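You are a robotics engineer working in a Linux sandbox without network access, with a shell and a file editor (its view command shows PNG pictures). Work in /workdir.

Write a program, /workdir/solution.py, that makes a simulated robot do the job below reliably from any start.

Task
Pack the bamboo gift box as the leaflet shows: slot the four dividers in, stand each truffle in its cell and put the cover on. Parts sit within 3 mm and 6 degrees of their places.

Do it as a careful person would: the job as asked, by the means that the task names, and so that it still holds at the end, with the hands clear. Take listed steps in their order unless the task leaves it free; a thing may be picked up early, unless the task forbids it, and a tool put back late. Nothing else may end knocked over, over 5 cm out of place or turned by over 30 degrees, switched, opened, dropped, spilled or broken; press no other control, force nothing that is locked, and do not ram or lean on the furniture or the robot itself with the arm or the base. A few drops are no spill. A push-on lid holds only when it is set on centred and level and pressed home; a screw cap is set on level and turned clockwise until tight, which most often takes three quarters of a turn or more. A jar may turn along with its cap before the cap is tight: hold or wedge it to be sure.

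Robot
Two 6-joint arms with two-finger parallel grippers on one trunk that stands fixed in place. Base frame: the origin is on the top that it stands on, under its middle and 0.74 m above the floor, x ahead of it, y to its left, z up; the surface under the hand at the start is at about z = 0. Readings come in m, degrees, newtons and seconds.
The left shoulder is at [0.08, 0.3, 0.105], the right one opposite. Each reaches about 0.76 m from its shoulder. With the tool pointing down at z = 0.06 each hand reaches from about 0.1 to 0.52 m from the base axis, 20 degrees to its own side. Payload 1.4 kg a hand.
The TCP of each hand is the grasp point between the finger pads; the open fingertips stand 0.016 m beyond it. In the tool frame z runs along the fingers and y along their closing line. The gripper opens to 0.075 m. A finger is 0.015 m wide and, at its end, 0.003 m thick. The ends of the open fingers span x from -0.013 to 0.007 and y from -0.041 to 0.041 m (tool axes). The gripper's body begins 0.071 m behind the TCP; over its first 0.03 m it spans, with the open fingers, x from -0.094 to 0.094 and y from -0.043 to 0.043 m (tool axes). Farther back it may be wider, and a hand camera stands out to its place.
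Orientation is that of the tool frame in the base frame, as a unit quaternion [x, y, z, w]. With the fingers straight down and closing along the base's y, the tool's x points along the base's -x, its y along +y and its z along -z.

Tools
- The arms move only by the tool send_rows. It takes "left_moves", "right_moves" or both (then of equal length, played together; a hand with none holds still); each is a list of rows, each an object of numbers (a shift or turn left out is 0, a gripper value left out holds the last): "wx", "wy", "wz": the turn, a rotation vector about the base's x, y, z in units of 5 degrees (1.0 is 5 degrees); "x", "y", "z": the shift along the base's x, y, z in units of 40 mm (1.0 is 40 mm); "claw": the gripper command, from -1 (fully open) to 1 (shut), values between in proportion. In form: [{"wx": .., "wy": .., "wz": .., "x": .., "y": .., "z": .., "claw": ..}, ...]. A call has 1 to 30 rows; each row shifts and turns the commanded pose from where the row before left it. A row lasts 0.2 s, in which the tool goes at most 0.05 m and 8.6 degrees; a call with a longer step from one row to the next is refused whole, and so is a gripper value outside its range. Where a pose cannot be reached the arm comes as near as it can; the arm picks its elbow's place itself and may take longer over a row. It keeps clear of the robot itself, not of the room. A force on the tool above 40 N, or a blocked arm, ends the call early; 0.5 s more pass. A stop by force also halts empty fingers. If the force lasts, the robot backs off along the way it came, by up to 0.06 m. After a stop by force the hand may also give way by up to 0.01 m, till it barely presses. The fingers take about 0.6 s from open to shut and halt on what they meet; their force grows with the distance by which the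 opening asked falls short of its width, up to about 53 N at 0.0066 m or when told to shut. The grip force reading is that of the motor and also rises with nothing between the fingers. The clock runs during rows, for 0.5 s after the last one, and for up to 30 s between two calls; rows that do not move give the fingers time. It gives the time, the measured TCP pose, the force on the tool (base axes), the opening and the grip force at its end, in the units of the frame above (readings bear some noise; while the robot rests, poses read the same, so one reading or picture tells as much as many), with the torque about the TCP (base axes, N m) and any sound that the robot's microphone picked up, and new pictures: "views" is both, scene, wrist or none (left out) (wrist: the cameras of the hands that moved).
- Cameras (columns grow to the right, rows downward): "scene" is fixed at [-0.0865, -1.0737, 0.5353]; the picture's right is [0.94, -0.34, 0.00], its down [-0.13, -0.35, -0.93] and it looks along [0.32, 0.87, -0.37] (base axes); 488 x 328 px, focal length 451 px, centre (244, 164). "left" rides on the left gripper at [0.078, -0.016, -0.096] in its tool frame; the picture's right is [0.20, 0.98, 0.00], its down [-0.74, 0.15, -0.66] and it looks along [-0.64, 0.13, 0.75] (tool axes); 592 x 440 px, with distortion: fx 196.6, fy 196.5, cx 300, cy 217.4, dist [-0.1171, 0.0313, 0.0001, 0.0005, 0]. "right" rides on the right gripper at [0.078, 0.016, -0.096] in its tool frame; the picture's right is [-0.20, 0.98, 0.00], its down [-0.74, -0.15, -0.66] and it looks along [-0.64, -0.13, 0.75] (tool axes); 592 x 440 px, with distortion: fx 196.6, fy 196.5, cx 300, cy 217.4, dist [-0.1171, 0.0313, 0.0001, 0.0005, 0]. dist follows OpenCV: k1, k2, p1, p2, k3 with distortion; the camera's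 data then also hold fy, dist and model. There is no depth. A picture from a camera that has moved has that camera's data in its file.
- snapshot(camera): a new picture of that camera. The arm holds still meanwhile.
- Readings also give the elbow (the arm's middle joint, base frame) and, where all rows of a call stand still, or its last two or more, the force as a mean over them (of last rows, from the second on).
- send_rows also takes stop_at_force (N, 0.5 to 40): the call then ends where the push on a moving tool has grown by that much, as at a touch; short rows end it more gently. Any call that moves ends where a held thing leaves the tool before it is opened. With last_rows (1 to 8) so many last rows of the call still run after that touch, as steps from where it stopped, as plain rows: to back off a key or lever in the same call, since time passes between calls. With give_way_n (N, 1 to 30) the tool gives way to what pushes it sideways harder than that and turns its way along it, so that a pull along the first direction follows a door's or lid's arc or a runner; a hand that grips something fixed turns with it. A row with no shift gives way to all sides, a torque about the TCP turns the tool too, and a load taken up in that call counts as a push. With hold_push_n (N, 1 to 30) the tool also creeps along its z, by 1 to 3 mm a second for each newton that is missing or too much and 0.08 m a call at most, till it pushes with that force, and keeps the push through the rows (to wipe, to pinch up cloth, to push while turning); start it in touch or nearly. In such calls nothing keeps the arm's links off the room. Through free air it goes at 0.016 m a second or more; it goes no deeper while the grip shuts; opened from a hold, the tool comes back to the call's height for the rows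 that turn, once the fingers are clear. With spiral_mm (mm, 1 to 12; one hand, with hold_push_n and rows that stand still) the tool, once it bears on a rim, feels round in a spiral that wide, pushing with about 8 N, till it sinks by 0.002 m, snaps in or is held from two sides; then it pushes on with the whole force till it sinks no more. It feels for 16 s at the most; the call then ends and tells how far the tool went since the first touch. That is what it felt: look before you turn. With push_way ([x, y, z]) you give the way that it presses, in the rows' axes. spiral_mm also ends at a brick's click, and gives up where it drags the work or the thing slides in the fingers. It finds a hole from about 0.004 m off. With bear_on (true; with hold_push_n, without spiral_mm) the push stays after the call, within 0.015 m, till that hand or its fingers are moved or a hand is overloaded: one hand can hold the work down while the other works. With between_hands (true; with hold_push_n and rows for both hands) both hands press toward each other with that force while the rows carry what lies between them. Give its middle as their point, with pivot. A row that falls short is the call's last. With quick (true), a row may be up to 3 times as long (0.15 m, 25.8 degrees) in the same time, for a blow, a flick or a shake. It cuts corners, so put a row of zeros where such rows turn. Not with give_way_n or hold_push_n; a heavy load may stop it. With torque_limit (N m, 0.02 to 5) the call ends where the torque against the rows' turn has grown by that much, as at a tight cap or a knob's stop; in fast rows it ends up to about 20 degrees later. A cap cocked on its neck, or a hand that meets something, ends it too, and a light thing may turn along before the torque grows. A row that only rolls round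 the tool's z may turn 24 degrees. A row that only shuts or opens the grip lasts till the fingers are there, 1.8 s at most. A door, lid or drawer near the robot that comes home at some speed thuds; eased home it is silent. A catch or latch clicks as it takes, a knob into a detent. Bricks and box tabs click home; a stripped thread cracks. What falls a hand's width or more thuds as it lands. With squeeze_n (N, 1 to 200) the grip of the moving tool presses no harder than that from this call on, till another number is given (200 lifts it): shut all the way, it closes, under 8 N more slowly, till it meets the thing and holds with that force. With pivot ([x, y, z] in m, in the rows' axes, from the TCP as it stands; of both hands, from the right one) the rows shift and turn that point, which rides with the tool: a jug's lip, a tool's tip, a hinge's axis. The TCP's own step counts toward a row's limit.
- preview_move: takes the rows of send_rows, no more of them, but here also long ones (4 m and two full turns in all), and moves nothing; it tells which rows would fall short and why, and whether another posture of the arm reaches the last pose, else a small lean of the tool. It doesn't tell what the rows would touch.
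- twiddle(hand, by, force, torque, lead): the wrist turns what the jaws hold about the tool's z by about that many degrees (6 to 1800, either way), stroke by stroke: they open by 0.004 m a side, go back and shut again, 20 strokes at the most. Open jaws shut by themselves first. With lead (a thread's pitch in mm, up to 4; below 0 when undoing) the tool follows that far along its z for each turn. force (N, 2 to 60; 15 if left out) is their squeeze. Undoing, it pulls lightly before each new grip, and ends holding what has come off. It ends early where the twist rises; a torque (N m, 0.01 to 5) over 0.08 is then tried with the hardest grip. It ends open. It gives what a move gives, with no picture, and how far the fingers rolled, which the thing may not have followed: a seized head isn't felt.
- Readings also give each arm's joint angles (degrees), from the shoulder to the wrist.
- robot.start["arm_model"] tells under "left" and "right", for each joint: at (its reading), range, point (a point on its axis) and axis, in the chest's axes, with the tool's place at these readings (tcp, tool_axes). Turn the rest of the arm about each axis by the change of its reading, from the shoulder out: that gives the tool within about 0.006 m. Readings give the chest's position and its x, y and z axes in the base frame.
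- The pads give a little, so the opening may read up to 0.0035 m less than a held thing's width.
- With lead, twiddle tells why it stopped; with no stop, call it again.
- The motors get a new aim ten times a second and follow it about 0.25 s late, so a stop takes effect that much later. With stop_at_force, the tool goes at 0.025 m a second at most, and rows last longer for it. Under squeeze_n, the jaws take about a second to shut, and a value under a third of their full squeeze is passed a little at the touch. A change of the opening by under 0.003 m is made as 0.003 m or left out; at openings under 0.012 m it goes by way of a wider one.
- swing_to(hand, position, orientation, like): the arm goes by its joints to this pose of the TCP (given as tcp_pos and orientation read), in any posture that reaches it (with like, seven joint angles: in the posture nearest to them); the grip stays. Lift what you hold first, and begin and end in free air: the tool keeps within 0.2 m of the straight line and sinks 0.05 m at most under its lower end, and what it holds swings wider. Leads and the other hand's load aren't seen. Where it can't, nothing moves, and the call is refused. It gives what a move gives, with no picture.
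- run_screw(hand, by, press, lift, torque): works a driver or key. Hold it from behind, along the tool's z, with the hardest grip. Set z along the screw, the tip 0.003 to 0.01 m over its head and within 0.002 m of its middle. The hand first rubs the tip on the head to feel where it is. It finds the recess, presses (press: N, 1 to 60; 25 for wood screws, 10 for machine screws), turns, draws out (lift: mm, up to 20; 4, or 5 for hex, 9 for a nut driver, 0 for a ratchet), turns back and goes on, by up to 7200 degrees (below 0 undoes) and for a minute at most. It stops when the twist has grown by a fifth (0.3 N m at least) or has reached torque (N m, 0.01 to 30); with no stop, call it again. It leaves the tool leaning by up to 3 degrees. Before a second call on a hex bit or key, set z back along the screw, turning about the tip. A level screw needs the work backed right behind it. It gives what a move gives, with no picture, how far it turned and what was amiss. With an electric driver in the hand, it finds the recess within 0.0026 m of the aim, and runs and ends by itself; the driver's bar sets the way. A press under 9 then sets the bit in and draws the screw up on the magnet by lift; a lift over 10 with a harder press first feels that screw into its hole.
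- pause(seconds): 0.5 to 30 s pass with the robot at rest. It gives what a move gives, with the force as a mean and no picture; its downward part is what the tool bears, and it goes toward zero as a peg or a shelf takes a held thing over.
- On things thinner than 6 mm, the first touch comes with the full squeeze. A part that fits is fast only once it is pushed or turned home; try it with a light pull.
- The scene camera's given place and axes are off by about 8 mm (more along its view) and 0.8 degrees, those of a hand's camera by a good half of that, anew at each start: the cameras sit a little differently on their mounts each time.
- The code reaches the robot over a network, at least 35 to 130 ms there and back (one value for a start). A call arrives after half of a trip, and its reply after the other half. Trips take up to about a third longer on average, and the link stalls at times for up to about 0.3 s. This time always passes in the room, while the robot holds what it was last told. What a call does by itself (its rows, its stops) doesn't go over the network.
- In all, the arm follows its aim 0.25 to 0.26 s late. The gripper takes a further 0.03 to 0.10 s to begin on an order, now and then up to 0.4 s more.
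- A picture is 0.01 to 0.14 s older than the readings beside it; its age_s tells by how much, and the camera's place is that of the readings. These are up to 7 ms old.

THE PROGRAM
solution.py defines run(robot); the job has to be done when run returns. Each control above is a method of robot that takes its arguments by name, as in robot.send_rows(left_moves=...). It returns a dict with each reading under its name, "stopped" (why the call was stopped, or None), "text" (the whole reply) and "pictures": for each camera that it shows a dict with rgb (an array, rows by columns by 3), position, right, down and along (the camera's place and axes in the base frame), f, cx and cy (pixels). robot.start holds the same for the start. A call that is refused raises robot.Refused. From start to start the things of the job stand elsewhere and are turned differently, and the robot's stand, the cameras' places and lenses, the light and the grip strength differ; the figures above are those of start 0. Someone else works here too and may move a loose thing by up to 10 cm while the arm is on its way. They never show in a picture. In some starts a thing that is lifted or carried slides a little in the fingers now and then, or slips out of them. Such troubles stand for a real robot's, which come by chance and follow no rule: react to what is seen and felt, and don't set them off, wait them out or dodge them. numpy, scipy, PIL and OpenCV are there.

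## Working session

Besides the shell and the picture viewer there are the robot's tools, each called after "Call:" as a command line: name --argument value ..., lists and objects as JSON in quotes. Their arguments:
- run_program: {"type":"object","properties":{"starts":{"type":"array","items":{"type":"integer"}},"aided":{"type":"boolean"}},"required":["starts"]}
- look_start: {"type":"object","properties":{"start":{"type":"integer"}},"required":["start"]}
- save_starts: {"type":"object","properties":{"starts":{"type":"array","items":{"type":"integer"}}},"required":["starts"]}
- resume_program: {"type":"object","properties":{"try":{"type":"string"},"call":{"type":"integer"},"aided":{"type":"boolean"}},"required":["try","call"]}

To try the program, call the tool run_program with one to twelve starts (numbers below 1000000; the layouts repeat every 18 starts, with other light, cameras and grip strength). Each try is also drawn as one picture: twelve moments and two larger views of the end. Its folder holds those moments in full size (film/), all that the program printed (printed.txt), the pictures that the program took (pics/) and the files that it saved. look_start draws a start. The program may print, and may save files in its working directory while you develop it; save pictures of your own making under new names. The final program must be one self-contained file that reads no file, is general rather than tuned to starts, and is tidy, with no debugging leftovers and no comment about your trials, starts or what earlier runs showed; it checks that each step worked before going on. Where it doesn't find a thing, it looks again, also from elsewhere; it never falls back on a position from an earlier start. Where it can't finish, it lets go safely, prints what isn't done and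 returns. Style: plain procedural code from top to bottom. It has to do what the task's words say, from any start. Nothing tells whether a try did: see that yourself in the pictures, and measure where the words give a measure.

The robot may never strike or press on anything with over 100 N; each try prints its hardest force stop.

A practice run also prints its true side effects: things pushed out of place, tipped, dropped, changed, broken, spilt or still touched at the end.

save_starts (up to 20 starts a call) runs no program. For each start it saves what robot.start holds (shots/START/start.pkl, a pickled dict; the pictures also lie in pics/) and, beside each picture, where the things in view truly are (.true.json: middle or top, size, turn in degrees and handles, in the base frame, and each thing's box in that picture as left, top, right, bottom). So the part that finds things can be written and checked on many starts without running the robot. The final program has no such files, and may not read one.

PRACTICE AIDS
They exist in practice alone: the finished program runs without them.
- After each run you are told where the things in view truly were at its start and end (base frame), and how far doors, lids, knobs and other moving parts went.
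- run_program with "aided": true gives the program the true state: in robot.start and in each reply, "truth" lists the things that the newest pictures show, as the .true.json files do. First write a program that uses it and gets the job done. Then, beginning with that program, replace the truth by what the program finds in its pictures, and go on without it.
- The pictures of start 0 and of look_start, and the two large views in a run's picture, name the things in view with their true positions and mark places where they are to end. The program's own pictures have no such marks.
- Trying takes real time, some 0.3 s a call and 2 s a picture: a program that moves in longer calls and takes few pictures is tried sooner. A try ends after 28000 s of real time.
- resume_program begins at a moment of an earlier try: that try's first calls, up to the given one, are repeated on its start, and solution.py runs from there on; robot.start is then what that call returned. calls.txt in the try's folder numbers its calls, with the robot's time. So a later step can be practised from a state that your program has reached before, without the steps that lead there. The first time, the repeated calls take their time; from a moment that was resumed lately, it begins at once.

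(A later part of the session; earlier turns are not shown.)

```bash
cd /workdir/dev; cat p/c_pic.py p/d_track.py p/e_find.py
```

```text
# ---------------------------------------------------------------- pictures

# Corners of a finger (y from its pad outward) and of the gripper's body, in the tool's frame.
FINGER = np.array([(x, y, z) for xs, thick, z in (((-7, 6), 3, 16), ((-22, 6), 8, 1), ((-45, 6), 17, -24),
                                                   ((-65, 6), 29, -46), ((-65, 6), 29, -70))
                   for x in xs for y in (0, thick)]) * MM
BODY = np.array([(x, y, z) for x in (-60, 7) for y in (-50, 50) for z in (-61, -90)]) * MM
FINGERTIPS = np.array([[6, -39, 16], [6, 39, 16]]) * MM


def fingers(width, corners=FINGER):
    return [(corners + [0, width / 2, 0]) * [1, side, 1] for side in (-1, 1)]


def look(hand):
    """A picture from the hand's camera, with the posture it was taken in; "image" is in units of the table's colour."""
    picture, arm = dict(WORLD["robot"].snapshot(camera=hand)["pictures"][hand]), ARMS[hand]
    arm["angles"] = solve(hand, camera_reading(picture) @ inv(arm["mount"]), False, arm["angles"])[0][0]
    renew_play(hand)
    picture.update(hand=hand, angles=arm["angles"], width=arm["width"])
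    return prepare(picture)


def prepare(picture):
    some = picture["rgb"][:220:3, ::3].reshape(-1, 3) + 1.0
    warmth = np.log(some[:, 0] / some[:, 2])
    table = (some.min(1) > 80) & (some.max(1) < 252) & (np.abs(warmth - 0.17) < 0.22)
    picture["image"] = (picture["rgb"] / np.median(some[table] if table.sum() > 50 else some, 0)).astype(np.float32)
    mask_hand(picture)
    return picture


def mask_hand(picture):
    """Marks the pixels that the hand itself fills."""
    mask, to_camera = np.zeros(picture["rgb"].shape[:2], np.uint8), inv(ARMS[picture["hand"]]["eye"])
    for part in fingers(picture["width"]) + [BODY]:
        for first in range(0, len(part) - 4, 4) if len(part) > 8 else (0,):
            corners = project(picture, apply(to_camera, part[first:first + 8]))
            cv2.fillConvexPoly(mask, cv2.convexHull(corners.round().astype(np.int32)), 1)
    mask[330:] = 1
    picture["mask"] = cv2.dilate(mask, np.ones((7, 7))) > 0


def find_fingertips(pictures):
    """Measures where the camera sits on the hand, from the open fingertips, which are dark in all its pictures."""
    arm, picture = ARMS[pictures[0]["hand"]], pictures[0]
    grey = np.percentile([one["rgb"].mean(2) for one in pictures], 75, axis=0).astype(np.float32)
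    tips = []
    for u, v in project(picture, apply(inv(arm["mount"]), FINGERTIPS)).astype(int):
        patch = cv2.resize(grey[v - 28:v + 36, u - 26:u + 26], None, fx=6, fy=6, interpolation=cv2.INTER_CUBIC)
        labels = cv2.connectedComponents((patch < np.percentile(patch, (3, 70)).mean()).astype(np.uint8))[1]
        rows, columns = np.nonzero(labels == np.bincount(labels[-1], labels[-1] > 0).argmax())
        tips.append([(columns[rows < rows.min() + 9].mean() - 2.5) / 6 + u - 26, (rows.min() - 3) / 6 + v - 28])
    offset = least_squares(lambda x: (project(picture, apply(inv(shift(*x) @ arm["mount"]), FINGERTIPS)) - tips).ravel(),
                           np.zeros(3)).x
    arm["eye"] = shift(*offset) @ arm["mount"]
    for one in pictures:
        mask_hand(one)


def in_view(picture, points):
    """Pixels of points in the camera's frame, and whether each lies in the picture and clear of the hand."""
    pixels, size = project(picture, points), np.array(picture["mask"].shape[::-1])
    good = (points[..., 2] > 0.03) & (norm(points[..., :2], axis=-1) < 2 * points[..., 2])
    good &= (np.abs(pixels - size / 2) < size / 2 - 3).all(-1)
    good[good] = ~picture["mask"][pixels[good][:, 1].astype(int), pixels[good][:, 0].astype(int)]
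    return pixels, good


def from_above(picture, camera, height, middle, half, cell):
    """The picture laid flat at that height: colours, what is in view, and the cells' places (rows along y)."""
    steps = np.arange(-round(half / cell), round(half / cell) + 1) * cell
    places = np.stack([*np.meshgrid(middle[0] + steps, middle[1] + steps), np.full((len(steps),) * 2, height)], -1)
    pixels, good = in_view(picture, apply(inv(camera), places))
    return cv2.remap(picture["image"], pixels.astype(np.float32), None, cv2.INTER_LINEAR), good, places


def hues(colours):
    """How much warmer than the table colours are (red over blue), and how much redder (red over green)."""
    logs = np.log(np.maximum(colours, 0) + 0.03)
    return logs[..., 0] - logs[..., 2], logs[..., 0] - logs[..., 1]


def ramp(value, low, high):
    return np.clip((value - low) / (high - low), 0, 1)
# ---------------------------------------------------------------- seeing things with straight edges
# Such a thing is a list of blocks (low corner, high corner, material); its pose is fitted to the edges in a picture.

TABLE, WOOD, STRIP, GOLD, SLOT, STONE, OTHER = range(7)
SHADES = np.array([[1, 1, 1], [1, 1, 1], [0.95, 0.7, 0.5], [0.5, 0.32, 0.18], [1.15, 1.08, 0.95], [0.66, 0.59, 0.44],
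                   [0.72, 0.56, 0.2], [0.6, 0.46, 0.15], [0.35, 0.22, 0.12], [0.35, 0.22, 0.12],
                   [0.55, 0.62, 0.74], [0.25, 0.28, 0.33], [0, 0, 0], [0, 0, 0]])
FLOOR, RIM, PITCH = 8 * MM, 26 * MM, 49 * MM
STRIP_HALF, STRIP_HEIGHT = 75.5 * MM, 18 * MM
STAND_SLOTS, STAND_TOP = np.array([-54, -18, 18, 54]) * MM, 30 * MM
COVER_TOP, SLATE_TOP, SLATE_HALF = 40 * MM, 6 * MM, 95 * MM


def block(x, y, z, material):
    """Ranges are in mm."""
    return np.r_[np.transpose([x, y, z]).ravel() * MM, material]


def turned(blocks, quarters):
    """The blocks, turned about z by each of these numbers of quarter turns."""
    result = []
    for turn in (shift(yaw=q * np.pi / 2).round() for q in quarters):
        for one in blocks:
            corners = apply(turn, one[:6].reshape(2, 3))
            result.append(np.r_[corners.min(0), corners.max(0), one[6]])
    return result


def strip_block(y, bottom):
    return block((-75, 75), (y / MM - 1.5, y / MM + 1.5), (bottom / MM, bottom / MM + 18.02), STRIP)


BOX = [block((-88, 88), (-88, 88), (0, 8), WOOD)] + turned(
    [block((72, 80), (-80, 80), (8, 26), WOOD)]
    + [block((71.99, 76), (y - 3.8, y + 3.8), (24, 26.01), SLOT) for y in (-24.5, 24.5)], range(4))
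STAND = turned([block((43, 57), (-68, 68), (0, 19), WOOD)], (0, 2)) + [block((-43, 43), (-6, 6), (0, 6), WOOD)]
COVER = turned([block((79.4, 84), (-84, 84), (37.2, 40), GOLD)], range(4))
SLATE = [block((-95, 95), (-95, 95), (0, 6), STONE)]


def cast(blocks, eye, ways):
    """What rays meet: the face's row in SHADES, and its distance."""
    ways = np.where(np.abs(ways) < 1e-9, 1e-9, ways)[:, None]
    one, other = (blocks[:, :3] - eye) / ways, (blocks[:, 3:6] - eye) / ways
    near = np.minimum(one, other)
    distance = near.max(2)
    distance[(distance > np.maximum(one, other).min(2)) | (distance < 0)] = 9
    first = np.arange(len(ways)), distance.argmin(1)
    face = 2 * blocks[first[1], 6].astype(int) + (near[first].argmax(1) < 2)
    return np.where(distance[first] < 9, face, TABLE), distance[first]


def outline(blocks, gap=4 * MM):
    """Points along all edges of the blocks, and the edges' directions."""
    points, ways = [], []
    for one in blocks[blocks[:, 6] != OTHER]:
        for axis in range(3):
            count, u, v = round((one[axis + 3] - one[axis]) / gap), (axis + 1) % 3, (axis + 2) % 3
            for i, j in ((0, 0), (0, 3), (3, 0), (3, 3)):
                edge = np.zeros((count, 3))
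                edge[:, axis] = np.interp(np.arange(count) + 0.5, (0, count), one[[axis, axis + 3]])
                edge[:, u], edge[:, v] = one[u + i], one[v + j]
                points.append(edge)
                ways.append(np.tile(np.eye(3)[axis], (count, 1)))
    return np.vstack(points), np.vstack(ways)


def tones(colours):
    """Brightness and warmth."""
    return np.stack([colours.mean(-1), 2 * (colours[..., 0] - colours[..., 2])], -1)


def visible_edges(picture, pose, blocks, edges):
    """The edge points that should show, with their pixels, normals and the step in tone across them."""
    pixels, good = in_view(picture, apply(pose, edges[0]))
    points, ways, pixels = edges[0][good], edges[1][good], pixels[good]
    if not len(points):
        return points, pixels, pixels, pixels
    along = project(picture, apply(pose, points + ways * 1e-4)) - pixels
    length = norm(along, axis=1)
    normals, eye = along[:, ::-1] * [-1, 1] / length[:, None], inv(pose)[:3, 3]
    faces, distances = np.array([cast(blocks, eye, rays(picture, pixels + normals * side) @ pose[:3, :3])
                                 for side in (-1.6, -0.1, 0.1, 1.6)]).transpose(1, 0, 2)
    faces = faces.astype(int)
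    steps = tones(SHADES[faces[2]]) - tones(SHADES[faces[1]])
    good = (norm(steps, axis=1) > 0.1) & (distances[1:3].min(0) > norm(points - eye, axis=1) - 2 * MM)
    good &= (length > 0.04) & (faces[0] == faces[1]) & (faces[2] == faces[3]) & (faces.max(0) < 2 * OTHER)
    return points[good], pixels[good], normals[good], steps[good]


def edge_slopes(picture, pose, points, normals):
    """How far edge points move along their normals for a twist of the pose."""
    pixels = project(picture, apply(pose, points))
    return np.stack([((project(picture, apply(pose @ nudge, points)) - pixels) * normals).sum(1) * 1e5
                     for nudge in twist(np.eye(6) * 1e-5)], 1)


def edge_profiles(picture, pixels, normals, steps, offsets):
    """Along each normal: the strength of the expected step, and how much it looks like that step (0 to 1)."""
    across = pixels[:, None] + normals[:, None] * offsets[:, None]
    along = (normals[:, ::-1] * [1, -1])[:, None]
    tone = tones(np.mean([sample(picture["image"], across + along * k) for k in (-1, 0, 1)], 0))
    spacing, size = offsets[1] - offsets[0], norm(steps, axis=1)[:, None]
    change = gaussian_filter1d(tone, 0.6 / spacing, axis=1, order=1) / spacing
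    strength = (change * steps[:, None]).sum(2) / size
    alike = np.clip((strength / (norm(change, axis=2) + 1e-6) - 0.5) / 0.3, 0, 1)
    return strength, alike * np.clip(strength / (tone[..., 0] + 0.15) / (0.12 * size), 0, 1)


def track(picture, guess, blocks, spread):
    """A thing's pose in the camera's frame near a guess, the share of its edges that fit, and the pose's weight."""
    blocks, pose, prior = np.array(blocks), guess, inv(spread)
    edges, chance = outline(blocks), np.random.default_rng(0)
    for scale in (1, 0.4, 0.15):
        points, pixels, normals, steps = visible_edges(picture, pose, blocks, edges)
        if len(points) < 20:
            return pose, 0, np.zeros((6, 6))
        slopes, root = edge_slopes(picture, pose, points, normals), np.linalg.cholesky(spread) * scale
        reach = np.clip(2.5 * np.percentile(norm(slopes @ root, axis=1), 90), 4, 40).round()
        fits = edge_profiles(picture, pixels, normals, steps, np.arange(-reach, reach + 0.1, 0.5))[1]
        fits[:, [0, -1]] = 0
        so_far, middle, rows = untwist(inv(guess) @ pose), np.zeros(6), np.arange(len(points))
        for _ in range(7):
            blur = np.median(norm(slopes @ root, axis=1))
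            soft = gaussian_filter1d(maximum_filter1d(fits, int(blur * 0.6) * 2 + 1, axis=1), 1 + blur * 0.4, axis=1)
            tries = middle + chance.standard_normal((1200, 6)) @ root.T
            scores = soft[rows, np.clip((tries @ slopes.T + reach) * 2 + 0.5, 0, 4 * reach).astype(int)].mean(1)
            best = tries[np.argsort(0.003 * ((tries + so_far) @ prior * (tries + so_far)).sum(1) - scores)[:40]]
            middle, root = best.mean(0), np.linalg.cholesky(1.3 * np.cov(best.T) + spread * (scale / 100) ** 2)
        pose = pose @ twist(middle)
    offsets = np.arange(-4, 4.1, 0.25)
    for _ in range(3):
        points, pixels, normals, steps = visible_edges(picture, pose, blocks, edges)
        if len(points) < 20:
            return pose, 0, np.zeros((6, 6))
        strength, fits = edge_profiles(picture, pixels, normals, steps, offsets)
        peaks = (strength >= np.roll(strength, 1, 1)) & (strength >= np.roll(strength, -1, 1)) & (abs(offsets) < 2.6)
        scores, rows = peaks * strength * fits * np.exp(-offsets ** 2 / 6), np.arange(len(points))
        at = np.clip(scores.argmax(1), 1, len(offsets) - 2)
        low, top, high = (strength[rows, at + k] for k in (-1, 0, 1))
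        quality = fits[rows, at] * (scores[rows, at] > 0)
        found = (offsets[at] + 0.125 * (low - high) / np.minimum(low - 2 * top + high, -1e-9)) * (quality > 0)
        slopes, so_far, step = edge_slopes(picture, pose, points, normals), untwist(inv(guess) @ pose), np.zeros(6)
        for _ in range(8):
            left = found - slopes @ step
            weighted = slopes.T * quality / (1 + (left / 0.6) ** 2) ** 2 / 1.5 ** 2
            step = np.linalg.solve(weighted @ slopes + prior, weighted @ found - prior @ so_far)
        pose = pose @ twist(step)
    return pose, np.mean((quality > 0.4) & (np.abs(left) < 1)), weighted @ slopes
# ---------------------------------------------------------------- finding box, stand, cover, slate and leaflet

CELL = 3 * MM


def solids(name):
    """A thing's blocks, with all that stands in it by now."""
    if name in ("cover", "slate"):
        return COVER if name == "cover" else SLATE
    if name == "stand":
        return STAND + [strip_block(y, STAND_TOP - STRIP_HEIGHT) for y in WORLD["waiting"]]
    strips = [turned([strip_block((k % 2 - 0.5) * PITCH, FLOOR)], [k // 2])[0] for k in range(WORLD["slotted"])]
    places = [np.array(cell)[:, None] * PITCH / MM + (-12, 12) for cell in WORLD["filled"]]
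    return BOX + strips + [block(x, y, (8, 34), OTHER) for x, y in places]


def evidence(name, colours):
    """From -1 to 1: how much colours look like that thing's."""
    warm, red = hues(colours)
    bright = colours.mean(-1)
    if name == "cover":
        return 2 * ramp(warm - 1.6 * red, 0.05, 0.3) * ramp(warm, 0.15, 0.4) * (bright > 0.12) - 1
    if name == "slate":
        return 2 * ramp(-warm, 0.1, 0.18) * ramp(bright, 1, 0.85) - 1
    if name == "leaflet":
        return 2 * ramp(-warm, 0.04, 0.12) * ramp(bright, 0.7, 0.9) - 1
    return 2 * ramp(red, 0.1, 0.2) * ramp(warm, 0.2, 0.4) * (bright > 0.12) - 1


def template(name, yaw):
    """Weights for the evidence round a thing's middle (the leaflet: the middle of its foot), seen from above."""
    steps = np.arange(-85, 86) * CELL if name == "leaflet" else np.arange(-50, 51) * CELL
    x, y = (apply(shift(yaw=-yaw), np.stack(np.meshgrid(steps, steps, 0), -1))[:, :, 0, :2] / MM).transpose(2, 0, 1)
    side = np.maximum(abs(x), abs(y))
    if name == "box":
        inside, outside = side < 86, (side > 94) & (side < 112)
    elif name == "slate":
        inside, outside = side < 92, (side > 100) & (side < 125)
    elif name == "cover":
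        inside, outside = abs(side - 82) < 4, abs(abs(side - 82) - 14) < 4
    elif name == "stand":
        inside = (abs(abs(x) - 50) < 7) & (abs(y) < 68) | (abs(x) < 50) & (abs(y) < 4)
        outside = (abs(abs(abs(x) - 50) - 22) < 9) & (abs(y) < 68) & (abs(y) > 12) | (abs(x) < 60) & (abs(abs(y) - 84) < 8)
    else:
        inside = (x > 0) & (x < 15) & (abs(y) < 210)
        outside = (x < 0) & (x > -20) & (abs(y) < 240) | (x > 0) & (x < 15) & (abs(abs(y) - 228) < 14)
    return (inside / inside.sum() - outside / outside.sum()).astype(np.float32) / 2


def search(name, pictures):
    """The likeliest places (score, x, y, yaw) of a thing in pictures."""
    height = {"box": 17 * MM, "stand": 15 * MM, "cover": COVER_TOP, "slate": SLATE_TOP, "leaflet": 0}[name]
    total = count = 0
    for picture in pictures:
        camera = camera_of(picture)
        colours, good, places = from_above(picture, camera, height, (0.35, 0), 0.66, CELL)
        weight = good / norm(places - camera[:3, 3], axis=-1) ** 4
        total, count = total + weight * evidence(name, colours), count + weight
    seen = (total / (count + 10)).astype(np.float32)
    yaws = {"stand": np.arange(0, 180, 5), "leaflet": np.arange(-45, 46, 2)}.get(name, np.arange(0, 90, 4)) * DEG
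    scores = np.array([cv2.filter2D(seen, -1, template(name, yaw), borderType=cv2.BORDER_CONSTANT) for yaw in yaws])
    best, found = scores.max(0), []
    for _ in range(3):
        at = np.unravel_index(best.argmax(), best.shape)
        found.append((best[at], *places[at][:2], yaws[scores[:, at[0], at[1]].argmax()]))
        best[norm(places - places[at], axis=-1) < 0.03] = -1
    return found


def sight(picture, name, spread=None):
    """Fits a thing near where it is expected; if it is there, the filter learns from that."""
    guess, slope = expect(picture, name)
    expected = slope @ WORLD["spread"] @ slope.T
    seen, support, weight = track(picture, guess, solids(name), 2 * expected if spread is None else spread(guess, expected))
    if support < (0.3 if name == "box" and WORLD["cover"] == "on" else 0.5):
        return False
    surprise = untwist(inv(guess) @ seen)
    if surprise @ inv(expected + inv(weight + np.eye(6))) @ surprise > 25:
        loosen(name, 20 * MM, 10 * DEG)
    learn(picture, name, seen, weight)
    return True


def spread_after_search(guess, expected):
    """A search fixes the thing's turn and the line of sight to it."""
    way = inv(guess)[:3, 3] / norm(guess[:3, 3])
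    known = np.diag([0, 0, 0, 0, 0, (4 * DEG) ** -2])
    known[:3, :3] = (np.eye(3) - np.outer(way, way)) / (7 * MM) ** 2
    return inv(inv(2 * expected) + known)


def discover(pictures, name):
    """Looks for a thing anywhere in these pictures."""
    state, spread, where = WORLD["state"], WORLD["spread"], PLACES[name]
    candidates = [(*found, k) for k, one in enumerate(pictures) for found in search(name, [one])]
    for score, x, y, yaw, k in sorted(candidates, reverse=True)[:4]:
        WORLD["state"], WORLD["spread"] = state.copy(), spread.copy()
        WORLD["state"][where] = x, y, state[where][2] + wrap(yaw - state[where][2], np.pi / (1 if name == "stand" else 2))
        WORLD["spread"][where] = WORLD["spread"][:, where] = 0
        loosen(name, 0.1, 0.5)
        if score > 0.12 and sight(pictures[k], name, spread_after_search):
            WORLD["found"].add(name)
            return True
    WORLD["state"], WORLD["spread"] = state, spread
    return False


def shown(picture, name):
    """The share of a thing that should be in the picture and near enough."""
    points = apply(expect(picture, name)[0], outline(np.array(solids(name)), 20 * MM)[0])
    return np.mean(in_view(picture, points)[1] & (norm(points, axis=1) < 0.42))


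def study(pictures, name):
    """Learns a thing's place, and the arm's errors, from all pictures that show it."""
    pictures = sorted(pictures, key=lambda one: -shown(one, name))
    if not (name in WORLD["found"] and sight(pictures[0], name)) and not discover(pictures, name):
        return False
    for picture in sorted(pictures, key=lambda one: -shown(one, name))[1:]:
        if shown(picture, name) > 0.45:
            renew_play(picture["hand"])
            sight(picture, name)
    return True


def look_about(hand):
    """A picture; where it shows the box or the slate, the arm's errors are learnt anew from them."""
    picture = look(hand)
    for name in ("box", "slate"):
        if name in WORLD["found"] and shown(picture, name) > 0.35:
            loosen(name, 0.3 * MM, 0.1 * DEG)
            sight(picture, name)
    return picture


def leaflet_at(x, y, yaw):
    """The leaflet leans back; its z runs up the sheet from the middle of its foot."""
    return shift(x, y, 0, yaw) @ twist([0, 0, 0, 0, 25 * DEG, 0])


def behind_leaflet(eye, points):
    eye, points = apply(inv(WORLD["leaflet"]), eye), apply(inv(WORLD["leaflet"]), points)
    crossing = eye + (points - eye) * np.clip(eye[0] / (eye[0] - points[..., :1] + 1e-9), 0, 1)
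    return (points[..., 0] > -8 * MM) & (np.abs(crossing[..., 1]) < 0.225)
```

```bash
cd /workdir/dev; cat p/f_truffle.py p/g_go.py
```

```text
# ---------------------------------------------------------------- seeing truffles
# A truffle is a dict of its kind, its middle and its axis (from foot to top).

KINDS = ("pink", "white", "dark")
HALF_HEIGHT, DOT = 14 * MM, 13.2 * MM
PROFILE = np.array([(12, -14), (13, -2), (12.3, 5), (11.2, 8.8), (8.6, 11.5), (4.5, 13.1), (2, 13.8)]) * MM
SKIN = np.array([(r * np.cos(a), r * np.sin(a), z) for r, z in PROFILE for a in np.arange(36) * 10 * DEG])
UP = np.array([0, 0, 1.0])
GRAIN, PATCH = 0.5 * MM, 76


def axis_for(tilt, yaw):
    return np.array([np.sin(tilt) * np.cos(yaw), np.sin(tilt) * np.sin(yaw), np.cos(tilt)])


LYING = [axis_for(tilt * DEG, yaw * DEG) for tilt, step in ((86, 15), (110, 20), (134, 30)) for yaw in range(0, 360, step)]


def tilt_of(axis):
    return np.arccos(np.clip(axis[2], -1, 1))


def is_lying(axis):
    return tilt_of(axis) > 50 * DEG


def along(axis, position):
    """A pose whose z runs along the axis and whose y is level."""
    return shift(*position, np.arctan2(axis[1], axis[0])) @ twist([0, 0, 0, 0, tilt_of(axis), 0])


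def blur(image, mm):
    return cv2.GaussianBlur(image.astype(np.float32), (0, 0), mm)


def ring_mean(image, inner, outer):
    steps = np.arange(-int(outer), int(outer) + 1)
    radius = np.hypot(*np.meshgrid(steps, steps))
    ring = ((radius >= inner) & (radius <= outer)).astype(np.float32)
    return cv2.filter2D(image.astype(np.float32), -1, ring / ring.sum())


def body_evidence(kind, colours):
    """From 0 to 1: how much colours look like that chocolate."""
    (warm, red), bright = hues(colours), colours.mean(-1)
    if kind == "pink":
        return ramp(red, 0.15, 0.3) * ramp(red - warm, -0.05, 0.1)
    if kind == "dark":
        return ramp(bright, 0.55, 0.4) * ramp(warm, -0.15, -0.02) * ramp(warm - red, 0.3, 0.15) * ramp(red, 0.01, 0.06)
    return ramp(bright, 0.2, 0.42) * ramp(warm + 0.25 * ramp(bright, 1, 1.15), -0.06, 0.03) * ramp(red, 0.14, 0.07)


def dot_tone(kind, colours):
    """A tone in which the dot on that chocolate stands out, and how much the hue is like the dot's (0 to 1)."""
    (warm, red), green = hues(colours), np.log(colours[..., 1] + 0.03)
    if kind == "pink":
        return -2 * red, ramp(red, 0.19, 0.11) * ramp(warm, -0.22, -0.12)
    if kind == "dark":
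        return green, ramp(warm - red, 0.1, 0.28)
    return -0.7 * green, ramp(red, 0.06, 0.16)


def dot_evidence(kind, colours, per_mm):
    """From 0 to 1: how much each place looks like the dot, which stands out on nearly all sides."""
    tone, hue = dot_tone(kind, blur(colours, per_mm))
    steps = [(round(5 * per_mm * np.cos(a)), round(5 * per_mm * np.sin(a))) for a in np.arange(8) * 45 * DEG]
    return hue * ramp(tone - np.sort([np.roll(tone, step, (0, 1)) for step in steps], 0)[-3], 0.1, 0.4)


def patch_at(picture, point):
    """The picture as a camera would take it that looks straight at the point."""
    camera = camera_of(picture)
    distance = norm(point - camera[:3, 3])
    view = along((point - camera[:3, 3]) / distance, camera[:3, 3])
    steps = np.arange(-PATCH, PATCH + 1) * GRAIN
    pixels, good = in_view(picture, apply(inv(camera) @ view, np.stack(np.meshgrid(steps, steps, distance), -1)[:, :, 0]))
    colours = np.maximum(cv2.remap(picture["image"], pixels.astype(np.float32), None, cv2.INTER_CUBIC), 0)
    smooth = blur(colours, 0.7)
    mixed = np.dstack([smooth.mean(2), 1.5 * (smooth[..., 0] - smooth[..., 2]), 1.5 * (smooth[..., 0] - smooth[..., 1])])
    change = np.stack(np.gradient(mixed, axis=(1, 0)), -1) * distance / picture["f"] / GRAIN
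    return dict(view=view, distance=distance, colours=colours, good=good, change=change, level=smooth.mean(2) + 0.2)


def in_patch(patch, points):
    points = apply(inv(patch["view"]), points)
    return points[..., :2] / points[..., 2:] * patch["distance"] / GRAIN + PATCH


def contour(patch, middle, axis):
    """Points along a truffle's outline in the patch, and their outward normals."""
    hull = cv2.convexHull(in_patch(patch, apply(along(axis, middle), SKIN)).astype(np.float32))[:, 0]
    hull = np.vstack([hull, hull[:1]])
    length = np.r_[0, np.cumsum(norm(np.diff(hull, axis=0), axis=1))]
    points = np.transpose([np.interp(np.arange(48) / 48 * length[-1], length, column) for column in hull.T])
    normals = (np.roll(points, -1, 0) - np.roll(points, 1, 0))[:, ::-1] * [1, -1]
    return points, normals / norm(normals, axis=1, keepdims=True)


def facing(patch, axis):
    return -axis @ patch["view"][:3, 2]


def match_truffle(patch, kind, middle, axes, reach):
    """The best (score, middle, axis) among these axes and all places across the view within reach of the middle."""
    reach, ways = int(reach / GRAIN), np.array([(np.cos(a), np.sin(a)) for a in np.arange(12) * 15 * DEG])
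    steps = norm(patch["change"] @ ways.T, axis=2) / patch["level"][..., None]
    edges = np.where(patch["good"][..., None], ramp(steps - np.roll(steps, 6, 2), 0.008, 0.06), 0.25)
    edges = [blur(cv2.dilate(edges[..., k], np.ones((2, 2))), 1) for k in range(12)]
    body = blur(np.where(patch["good"], body_evidence(kind, patch["colours"]), 0.3), 1)
    dot = cv2.dilate(dot_evidence(kind, patch["colours"], MM / GRAIN) * patch["good"], np.ones((3, 3)))

    def mean_at(images, points):
        corners = np.clip(np.round(points).astype(int) - reach, 0, 2 * (PATCH - reach))
        return np.mean([image[v:v + 2 * reach + 1, u:u + 2 * reach + 1] for image, (u, v) in zip(images, corners)], 0)

    found = []
    for axis in axes:
        points, normals = contour(patch, middle, axis)
        turns = np.round(np.arctan2(normals[:, 1], normals[:, 0]) / (15 * DEG)).astype(int) % 12
        score = mean_at([edges[turn] for turn in turns], points) + 0.1 * (axis[2] == 1) - 0.03 * (axis[2] < 0)
        score += 0.5 * (mean_at([body] * 24, (points - 7 * normals)[::2]) - mean_at([body] * 24, (points + 7 * normals)[::2]))
        shows, must_show = ramp(facing(patch, axis), -0.1, 0.3), ramp(facing(patch, axis), 0.6, 0.75)
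        dotted = mean_at([dot], [in_patch(patch, middle + DOT * axis)])
        score += 0.5 * shows * dotted + 0.15 * (1 - shows) - 0.25 * must_show * ramp(dotted, 0.5, 0.1)
        v, u = np.unravel_index(score.argmax(), score.shape)
        found.append((score[v, u], middle + patch["view"][:3, :2] @ [u - reach, v - reach] * GRAIN, axis))
    return max(found, key=lambda one: one[0])


def dot_in(patch, kind, guess, reach=4 * MM):
    """The middle of the dot in the patch near a guessed point, or None."""
    places = np.stack(np.meshgrid(*[np.arange(2 * PATCH + 1)] * 2), -1)
    near = patch["good"] & (norm(places - in_patch(patch, guess), axis=2) * GRAIN < reach)
    fits = dot_evidence(kind, patch["colours"], MM / GRAIN) * near
    if fits.max() < 0.4:
        return None
    at, tone = places.reshape(-1, 2)[blur(fits, 2).argmax()], dot_tone(kind, patch["colours"])[0]
    for _ in range(3):
        radius = norm(places - at, axis=2) * GRAIN / MM
        ground, top = np.median(tone[(radius > 4.5) & (radius < 6)]), np.median(tone[radius < 2.5])
        share = ramp((tone - ground) / max(top - ground, 0.01), 0.35, 0.65) * (radius < 4.7)
        at = np.average(places.reshape(-1, 2), 0, share.ravel() + 1e-9)
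    return at


def at_height(patch, pixel, height):
    """The point of that height which shows at a pixel of the patch."""
    eye, way = patch["view"][:3, 3], patch["view"][:3, :3] @ np.r_[(pixel - PATCH) * GRAIN, patch["distance"]]
    return eye + way * (height - eye[2]) / way[2]


def in_box(point):
    return np.abs(apply(inv(place_of("box")), point)[:2]).max() < 78 * MM


def off_slate(point):
    """How far a point lies outside the slate, and in which direction."""
    local = apply(inv(place_of("slate")), point)[:2]
    out = np.sign(local) * np.maximum(np.abs(local) - SLATE_HALF, 0)
    return norm(out) if "slate" in WORLD["found"] else np.inf, np.arctan2(out[1], out[0]) + yaw_of(place_of("slate"))


def ways_to_rest(point):
    """A truffle stands or lies; with its foot partly on the slate it tilts away from that."""
    distance, outward = off_slate(point)
    return [UP] + LYING + [axis_for(tilt * DEG, outward) for tilt in (15, 19, 24) if 3 * MM < distance < 21 * MM]


def resting(patch, middle, axis):
    """The point on the line of sight to a truffle's middle where it rests on the box, the table, the slate or its edge."""
    pixel = in_patch(patch, middle)
    on_slate = off_slate(at_height(patch, pixel, HALF_HEIGHT + SLATE_TOP / 2))[0] < 6 * MM
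    ground = FLOOR if in_box(middle) else SLATE_TOP * (0.5 if 0.5 < axis[2] < 1 else on_slate)
    return at_height(patch, pixel, ground + (13 * MM if is_lying(axis) else HALF_HEIGHT))


def refine_truffle(patch, middle, axis, dot, turn):
    """Fits the middle, at its height, and the axis, within about that turn, to the outline and the dot."""
    start, x, offsets = along(axis, middle), np.zeros(5), np.arange(-4, 4.1, 0.5)
    pixel = patch["distance"] / 0.15

    def pose_for(x):
        return start @ twist(np.r_[x, 0])

    for _ in range(3):
        points, normals = contour(patch, pose_for(x)[:3, 3], pose_for(x)[:3, 2])
        across = points[:, None] + normals[:, None] * offsets[:, None]
        change = sample(patch["change"].reshape(*patch["good"].shape, 6), across).reshape(48, -1, 3, 2)
        steps = norm(np.einsum("nkcd,nd->nkc", change, normals), axis=2)
        rows, at = np.arange(48), 1 + (steps * np.exp(-offsets ** 2 / 24))[:, 1:-1].argmax(1)
        low, top, high = (steps[rows, at + k] for k in (-1, 0, 1))
        found = offsets[at] + np.clip(0.25 * (low - high) / np.minimum(low - 2 * top + high, -1e-9), -0.5, 0.5)
        level, good = sample(np.dstack([patch["level"], patch["good"]]), across).transpose(2, 0, 1)
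        weights = ramp(top / level[:, 8], 0.01, 0.08) * (good.min(1) > 0.9) / pixel

        def supports(x):
            return (in_patch(patch, apply(pose_for(x), SKIN)) @ normals.T).max(0)

        def misses(x):
            pose = pose_for(x)
            spot = [] if dot is None else (in_patch(patch, pose[:3, 3] + DOT * pose[:3, 2]) - dot) / (0.3 * pixel)
            return np.r_[(supports(x) - wanted) * weights / 1.2, spot, (pose[2, 3] - middle[2]) / (0.2 * MM), x[3:] / turn]

        wanted = supports(x) + found
        x = least_squares(misses, x, loss="soft_l1", f_scale=0.7, x_scale=[MM] * 3 + [0.1] * 2, max_nfev=8).x
    return pose_for(x)[:3, 3], pose_for(x)[:3, 2]


def see_truffle(picture, kind, near, reach=16 * MM, known=None):
    """The truffle of that kind near a place, or None. Its axis may be known already."""
    patch = patch_at(picture, near)
    score, middle, axis = match_truffle(patch, kind, near, ways_to_rest(near) if known is None else [known], reach)
    if score < 0.55:
        return None
    middle = resting(patch, middle, axis)
    patch = patch_at(picture, middle)
    _, middle, axis = match_truffle(patch, kind, middle, ways_to_rest(middle) if known is None else [known], 5 * MM)
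    middle = resting(patch, middle, axis)
    dot = dot_in(patch, kind, middle + DOT * axis) if facing(patch, axis) > 0.35 else None
    if axis[2] == 1 and dot is not None:
        middle = at_height(patch, dot, middle[2] + DOT) - DOT * UP
    elif axis[2] == 1 or known is not None:
        middle = refine_truffle(patch, middle, axis, dot, 0.5 * DEG)[0]
    else:
        middle, axis = refine_truffle(patch, middle, axis, dot, (20 if is_lying(axis) else 4) * DEG)
    points, normals = contour(patch, middle, axis)
    inner = sample(np.dstack([body_evidence(kind, patch["colours"]) * patch["good"], patch["good"]]), points - 8 * normals)
    score = match_truffle(patch, kind, middle, [axis], 1.5 * MM)[0]
    if score < 0.8 or inner[:, 0].sum() < 0.3 * inner[:, 1].sum() + 1:
        return None
    return dict(kind=kind, middle=middle, axis=axis, score=score)


def truffle_hints(picture):
    """Places in a picture that look somewhat like a truffle: (strength, kind, place)."""
    camera = camera_of(picture)
    colours, good, places = from_above(picture, camera, 20 * MM, camera[:2, 3], 0.3, 1.5 * MM)
    distance = norm(places - camera[:3, 3], axis=-1)
    good &= (distance < 0.38) & ~behind_leaflet(camera[:3, 3], places)
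    good &= (norm(places[..., :2], axis=-1) > 0.06) & (places[..., 0] > 0.02)
    good &= np.abs(apply(inv(place_of("cover")), places)[..., :2]).max(-1) > 0.095
    good &= np.abs(apply(inv(place_of("stand")), places)[..., :2]).max(-1) > 0.078
    hints = []
    for kind in KINDS:
        body = body_evidence(kind, colours) * good
        strength = ring_mean(body, 0, 6) - 1.3 * ring_mean(body, 14, 18)
        if kind == "white":
            strength = np.maximum(0.6 * strength, 1.2 * dot_evidence(kind, colours, 1 / 1.5) * (ring_mean(colours.mean(2), 4, 6) > 0.5))
        strength = blur(strength * good, 1)
        peaks = (strength == cv2.dilate(strength, np.ones((17, 17)))) & (strength > 0.25)
        hints += [(value - far, kind, place - 3 * MM * UP)
                  for value, far, place in zip(strength[peaks], distance[peaks], places[peaks])]
    return hints


def spot_truffles(pictures):
    """All truffles that the pictures show, the surest first."""
    found = []
    hints = [(*hint, picture) for picture in pictures for hint in truffle_hints(picture)]
    for _, kind, place, picture in sorted(hints, key=lambda hint: -hint[0])[:150]:
        if any(norm(place - one["middle"]) < 22 * MM and one["score"] > 1.6 for one in found):
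            continue
        truffle = see_truffle(picture, kind, place)
        if truffle and truffle["score"] > 1:
            rivals = [one for one in found if norm((truffle["middle"] - one["middle"])[:2]) < 21 * MM]
            if all(one["score"] < truffle["score"] for one in rivals):
                found = [one for one in found if not any(one is rival for rival in rivals)] + [truffle]
    return sorted(found, key=lambda one: -one["score"])
# ---------------------------------------------------------------- getting about

HIGH, INNER = 0.09, 0.28
LOOKOUTS = {"left": [(0.4, 15), (0.4, -20), (0.4, -58), (0.2, -85), (0.2, -42), (0.2, 5)],
            "right": [(0.4, -25), (0.4, 5), (0.4, 35), (0.4, 65), (0.19, 75), (0.19, 35), (0.19, -5), (0.19, -50)]}


def hand_points(poses, width):
    """Points on the outside of the fingers, the gripper's body and the wrist, for a tool pose or a list of them."""
    points = [(x, y, z) for x in (-94, 0, 94) for y in (-65, 0, 65) for z in (-100, -180)]
    points += [(x, y, -65) for x in (-94, -70, -47, 0, 47, 70, 94) for y in range(-60, 61, 20)]
    for z in (16, 13, 10, 7, 4, 0, -5, -12, -20, -32, -48):
        back, thick = (np.interp(-z, (-16, 4, 24, 48), sizes) for sizes in ((-7, -27, -47, -94), (3, 10, 17, 29)))
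        points += [(x, side * (width / MM / 2 + y), z) for x in np.linspace(back, 6, 4 + (z < -10) * 2)
                   for y in (0, thick) for side in (-1, 1)]
    return np.array(points) * MM @ poses[..., :3, :3].swapaxes(-1, -2) + poses[..., None, :3, 3]


def gap_to(blocks, place, points):
    points, blocks = apply(inv(place), points)[..., None, :], np.array(blocks)
    return np.maximum(blocks[:, :3] - points, points - blocks[:, 3:6]).max(-1).min(-1)


def leaflet_gap(points):
    return gap_to([block((-12, 200), (-225, 225), (-100, 320), OTHER)], WORLD["leaflet"], points)


def around(hand, radius, bearing, height):
    """The tool pointing down at that distance and bearing from the arm's base."""
    x, y = ARMS[hand]["base"][:2] + radius * np.array([np.cos(bearing), np.sin(bearing)])
    return pointing((x, y, height), bearing)


def radius_of(hand, point):
    return norm(point[..., :2] - ARMS[hand]["base"][:2], axis=-1)


def nearer_hand(point):
    return min(HANDS, key=lambda hand: radius_of(hand, point))


def raised(pose, height):
    return shift(z=max(0, height - pose[2, 3])) @ pose


def drawn_in(hand, pose):
    outward = (pose[:3, 3] - ARMS[hand]["base"])[:2]
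    return shift(*outward * min(0, INNER / norm(outward) - 1)) @ pose


def rise(hand, height=HIGH):
    tool = tool_pose(hand)
    if tool[2, 3] < height - 0.01:
        move(hand, eased(hand, raised(tool, height)), stride=20 * MM)


def swing(hand, goal, height):
    """Goes over everything to a place above the goal; by way of the inside where the leaflet is near the way."""
    rise(hand, height)
    stops = [eased(hand, raised(goal, height))]
    poses = way_to(hand, ARMS[hand]["angles"], solve(hand, stops[0])[0][0], 15 * MM)
    gaps = leaflet_gap(hand_points(poses, ARMS[hand]["width"])).min(1)
    if gaps.min() < min(35 * MM, gaps[0], gaps[-1]) - 8 * MM:
        stops[:0] = [eased(hand, drawn_in(hand, pose)) for pose in (tool_pose(hand), stops[0])]
    for stop in stops:
        if not move(hand, stop):
            raise Trouble("the %s arm was stopped on its way" % hand)


def park(hand):
    if not ARMS[hand].get("parked"):
        swing(hand, around(hand, 0.25, np.sign(ARMS[hand]["base"][1]) * 50 * DEG, 0.12), HIGH)
        ARMS[hand]["parked"] = True


def travel(hand, goal, height=HIGH):
    """Goes to a place above the goal, with the other arm out of the way."""
    park(HANDS[hand == "left"])
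    ARMS[hand]["parked"] = False
    swing(hand, goal, height)


def look_out(hand, radius, bearing, height):
    """Goes to look down from that place, or from as far out toward it as the leaflet leaves room."""
    while radius > 0.2 and leaflet_gap(hand_points(around(hand, radius, bearing, height), 75 * MM)).min() < 10 * MM:
        radius -= 0.01
    travel(hand, around(hand, radius, bearing, height))


def survey(hand):
    """Pictures of all the table within the arm's reach, each time from somewhat other places."""
    arm, pictures = ARMS[hand], []
    arm["surveys"] = arm.get("surveys", -1) + 1
    aside = np.sign(arm["base"][1]) * (0, 16, 8)[arm["surveys"] % 3]
    for radius, bearing in LOOKOUTS[hand]:
        look_out(hand, radius, (bearing + aside) * DEG, 0.13)
        pictures.append(look(hand))
    return pictures


def locate(hand, name):
    """Takes a picture and brings the thing's place up to date."""
    loosen(name, 0.7 * MM, 0.3 * DEG)
    picture = look(hand)
    if not (sight(picture, name) or discover([picture], name)):
        raise Trouble("the %s is not to be seen" % name)
    return picture


def visit(hand, name):
    """Looks at a thing from above; if it isn't there, looks for it all over the table."""
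    for _ in range(3):
        place = place_of(name)[:3, 3]
        look_out(hand, np.clip(radius_of(hand, place), 0.2, 0.42), bearing_of(hand, place), 0.125)
        try:
            picture = locate(hand, name)
        except Trouble:
            discover(survey(hand), name)
            continue
        if norm(place_of(name)[:3, 3] - place) < 0.03:
            return picture
    raise Trouble("the %s is not to be found" % name)


def close_in(hand, name, relative, within, stride=15 * MM):
    """Moves to a pose given in a thing's frame, looking and correcting till the tool is there."""
    for _ in range(5):
        before = place_of(name)
        if not move(hand, before @ relative, within, stride):
            raise Trouble("the %s hand met something" % hand)
        picture = locate(hand, name)
        if norm((place_of(name) - before)[:3, 3]) > 15 * MM or abs(yaw_of(inv(before) @ place_of(name))) > 12 * DEG:
            raise Trouble("the %s has moved" % name)
        if off_by(hand, place_of(name) @ relative) < within or presses(hand):
            break
    if off_by(hand, place_of(name) @ relative) > within + 3 * MM:
        raise Trouble("the %s hand doesn't get to its place at the %s" % (hand, name))
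    return picture


# ---------------------------------------------------------------- holding

def take(hand, what, sizes, squeeze, width=0):
    """Shuts the fingers, no farther than that width, on a thing whose size lies between the two given."""
    WORLD["taken"] = dict(hand=hand, what=what, sizes=sizes, pose=tool_pose(hand))
    grip(hand, width, squeeze_n=squeeze)


def holding():
    """Whether the fingers bear on the thing that they took; a low reading of their force is taken again."""
    taken = WORLD["taken"]
    for _ in range(3 if taken else 0):
        arm = ARMS[taken["hand"]]
        if taken["sizes"][0] < arm["width"] < taken["sizes"][1] and arm["force"] > 0.6:
            return True
        send(taken["hand"], [{"x": 0.0}])
    return False


def check_hold():
    if not holding():
        raise Trouble("the %s isn't between the fingers" % WORLD["taken"]["what"])


def let_go(hand, width):
    grip(hand, width)
    WORLD["taken"] = None


def insist(step, hand, height=HIGH):
    """Tries a step at the box up to three times, as long as the hand holds its thing."""
    for tries_left in (2, 1, 0):
        try:
            return step()
        except Trouble as trouble:
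            if not (tries_left and holding()):
                raise
            print("Trying again, as", trouble)
            rise(hand, height)
            visit(hand, "box")


def give_back():
    """Sets a thing that is still in the fingers down where it was taken, and lifts the hands clear."""
    taken = WORLD["taken"]
    if holding():
        if off_by(taken["hand"], taken["pose"]) > 10 * MM:
            travel(taken["hand"], taken["pose"], max(HIGH, taken["pose"][2, 3] + 0.06))
            move(taken["hand"], eased(taken["hand"], shift(z=25 * MM) @ taken["pose"]), MM)
            move(taken["hand"], shift(z=8 * MM) @ taken["pose"], MM, 6 * MM)
        move(taken["hand"], shift(z=MM) @ taken["pose"], stride=4 * MM)
    if taken:
        let_go(taken["hand"], max(15 * MM, ARMS[taken["hand"]]["width"] + 8 * MM))
    for hand in HANDS:
        rise(hand)
```

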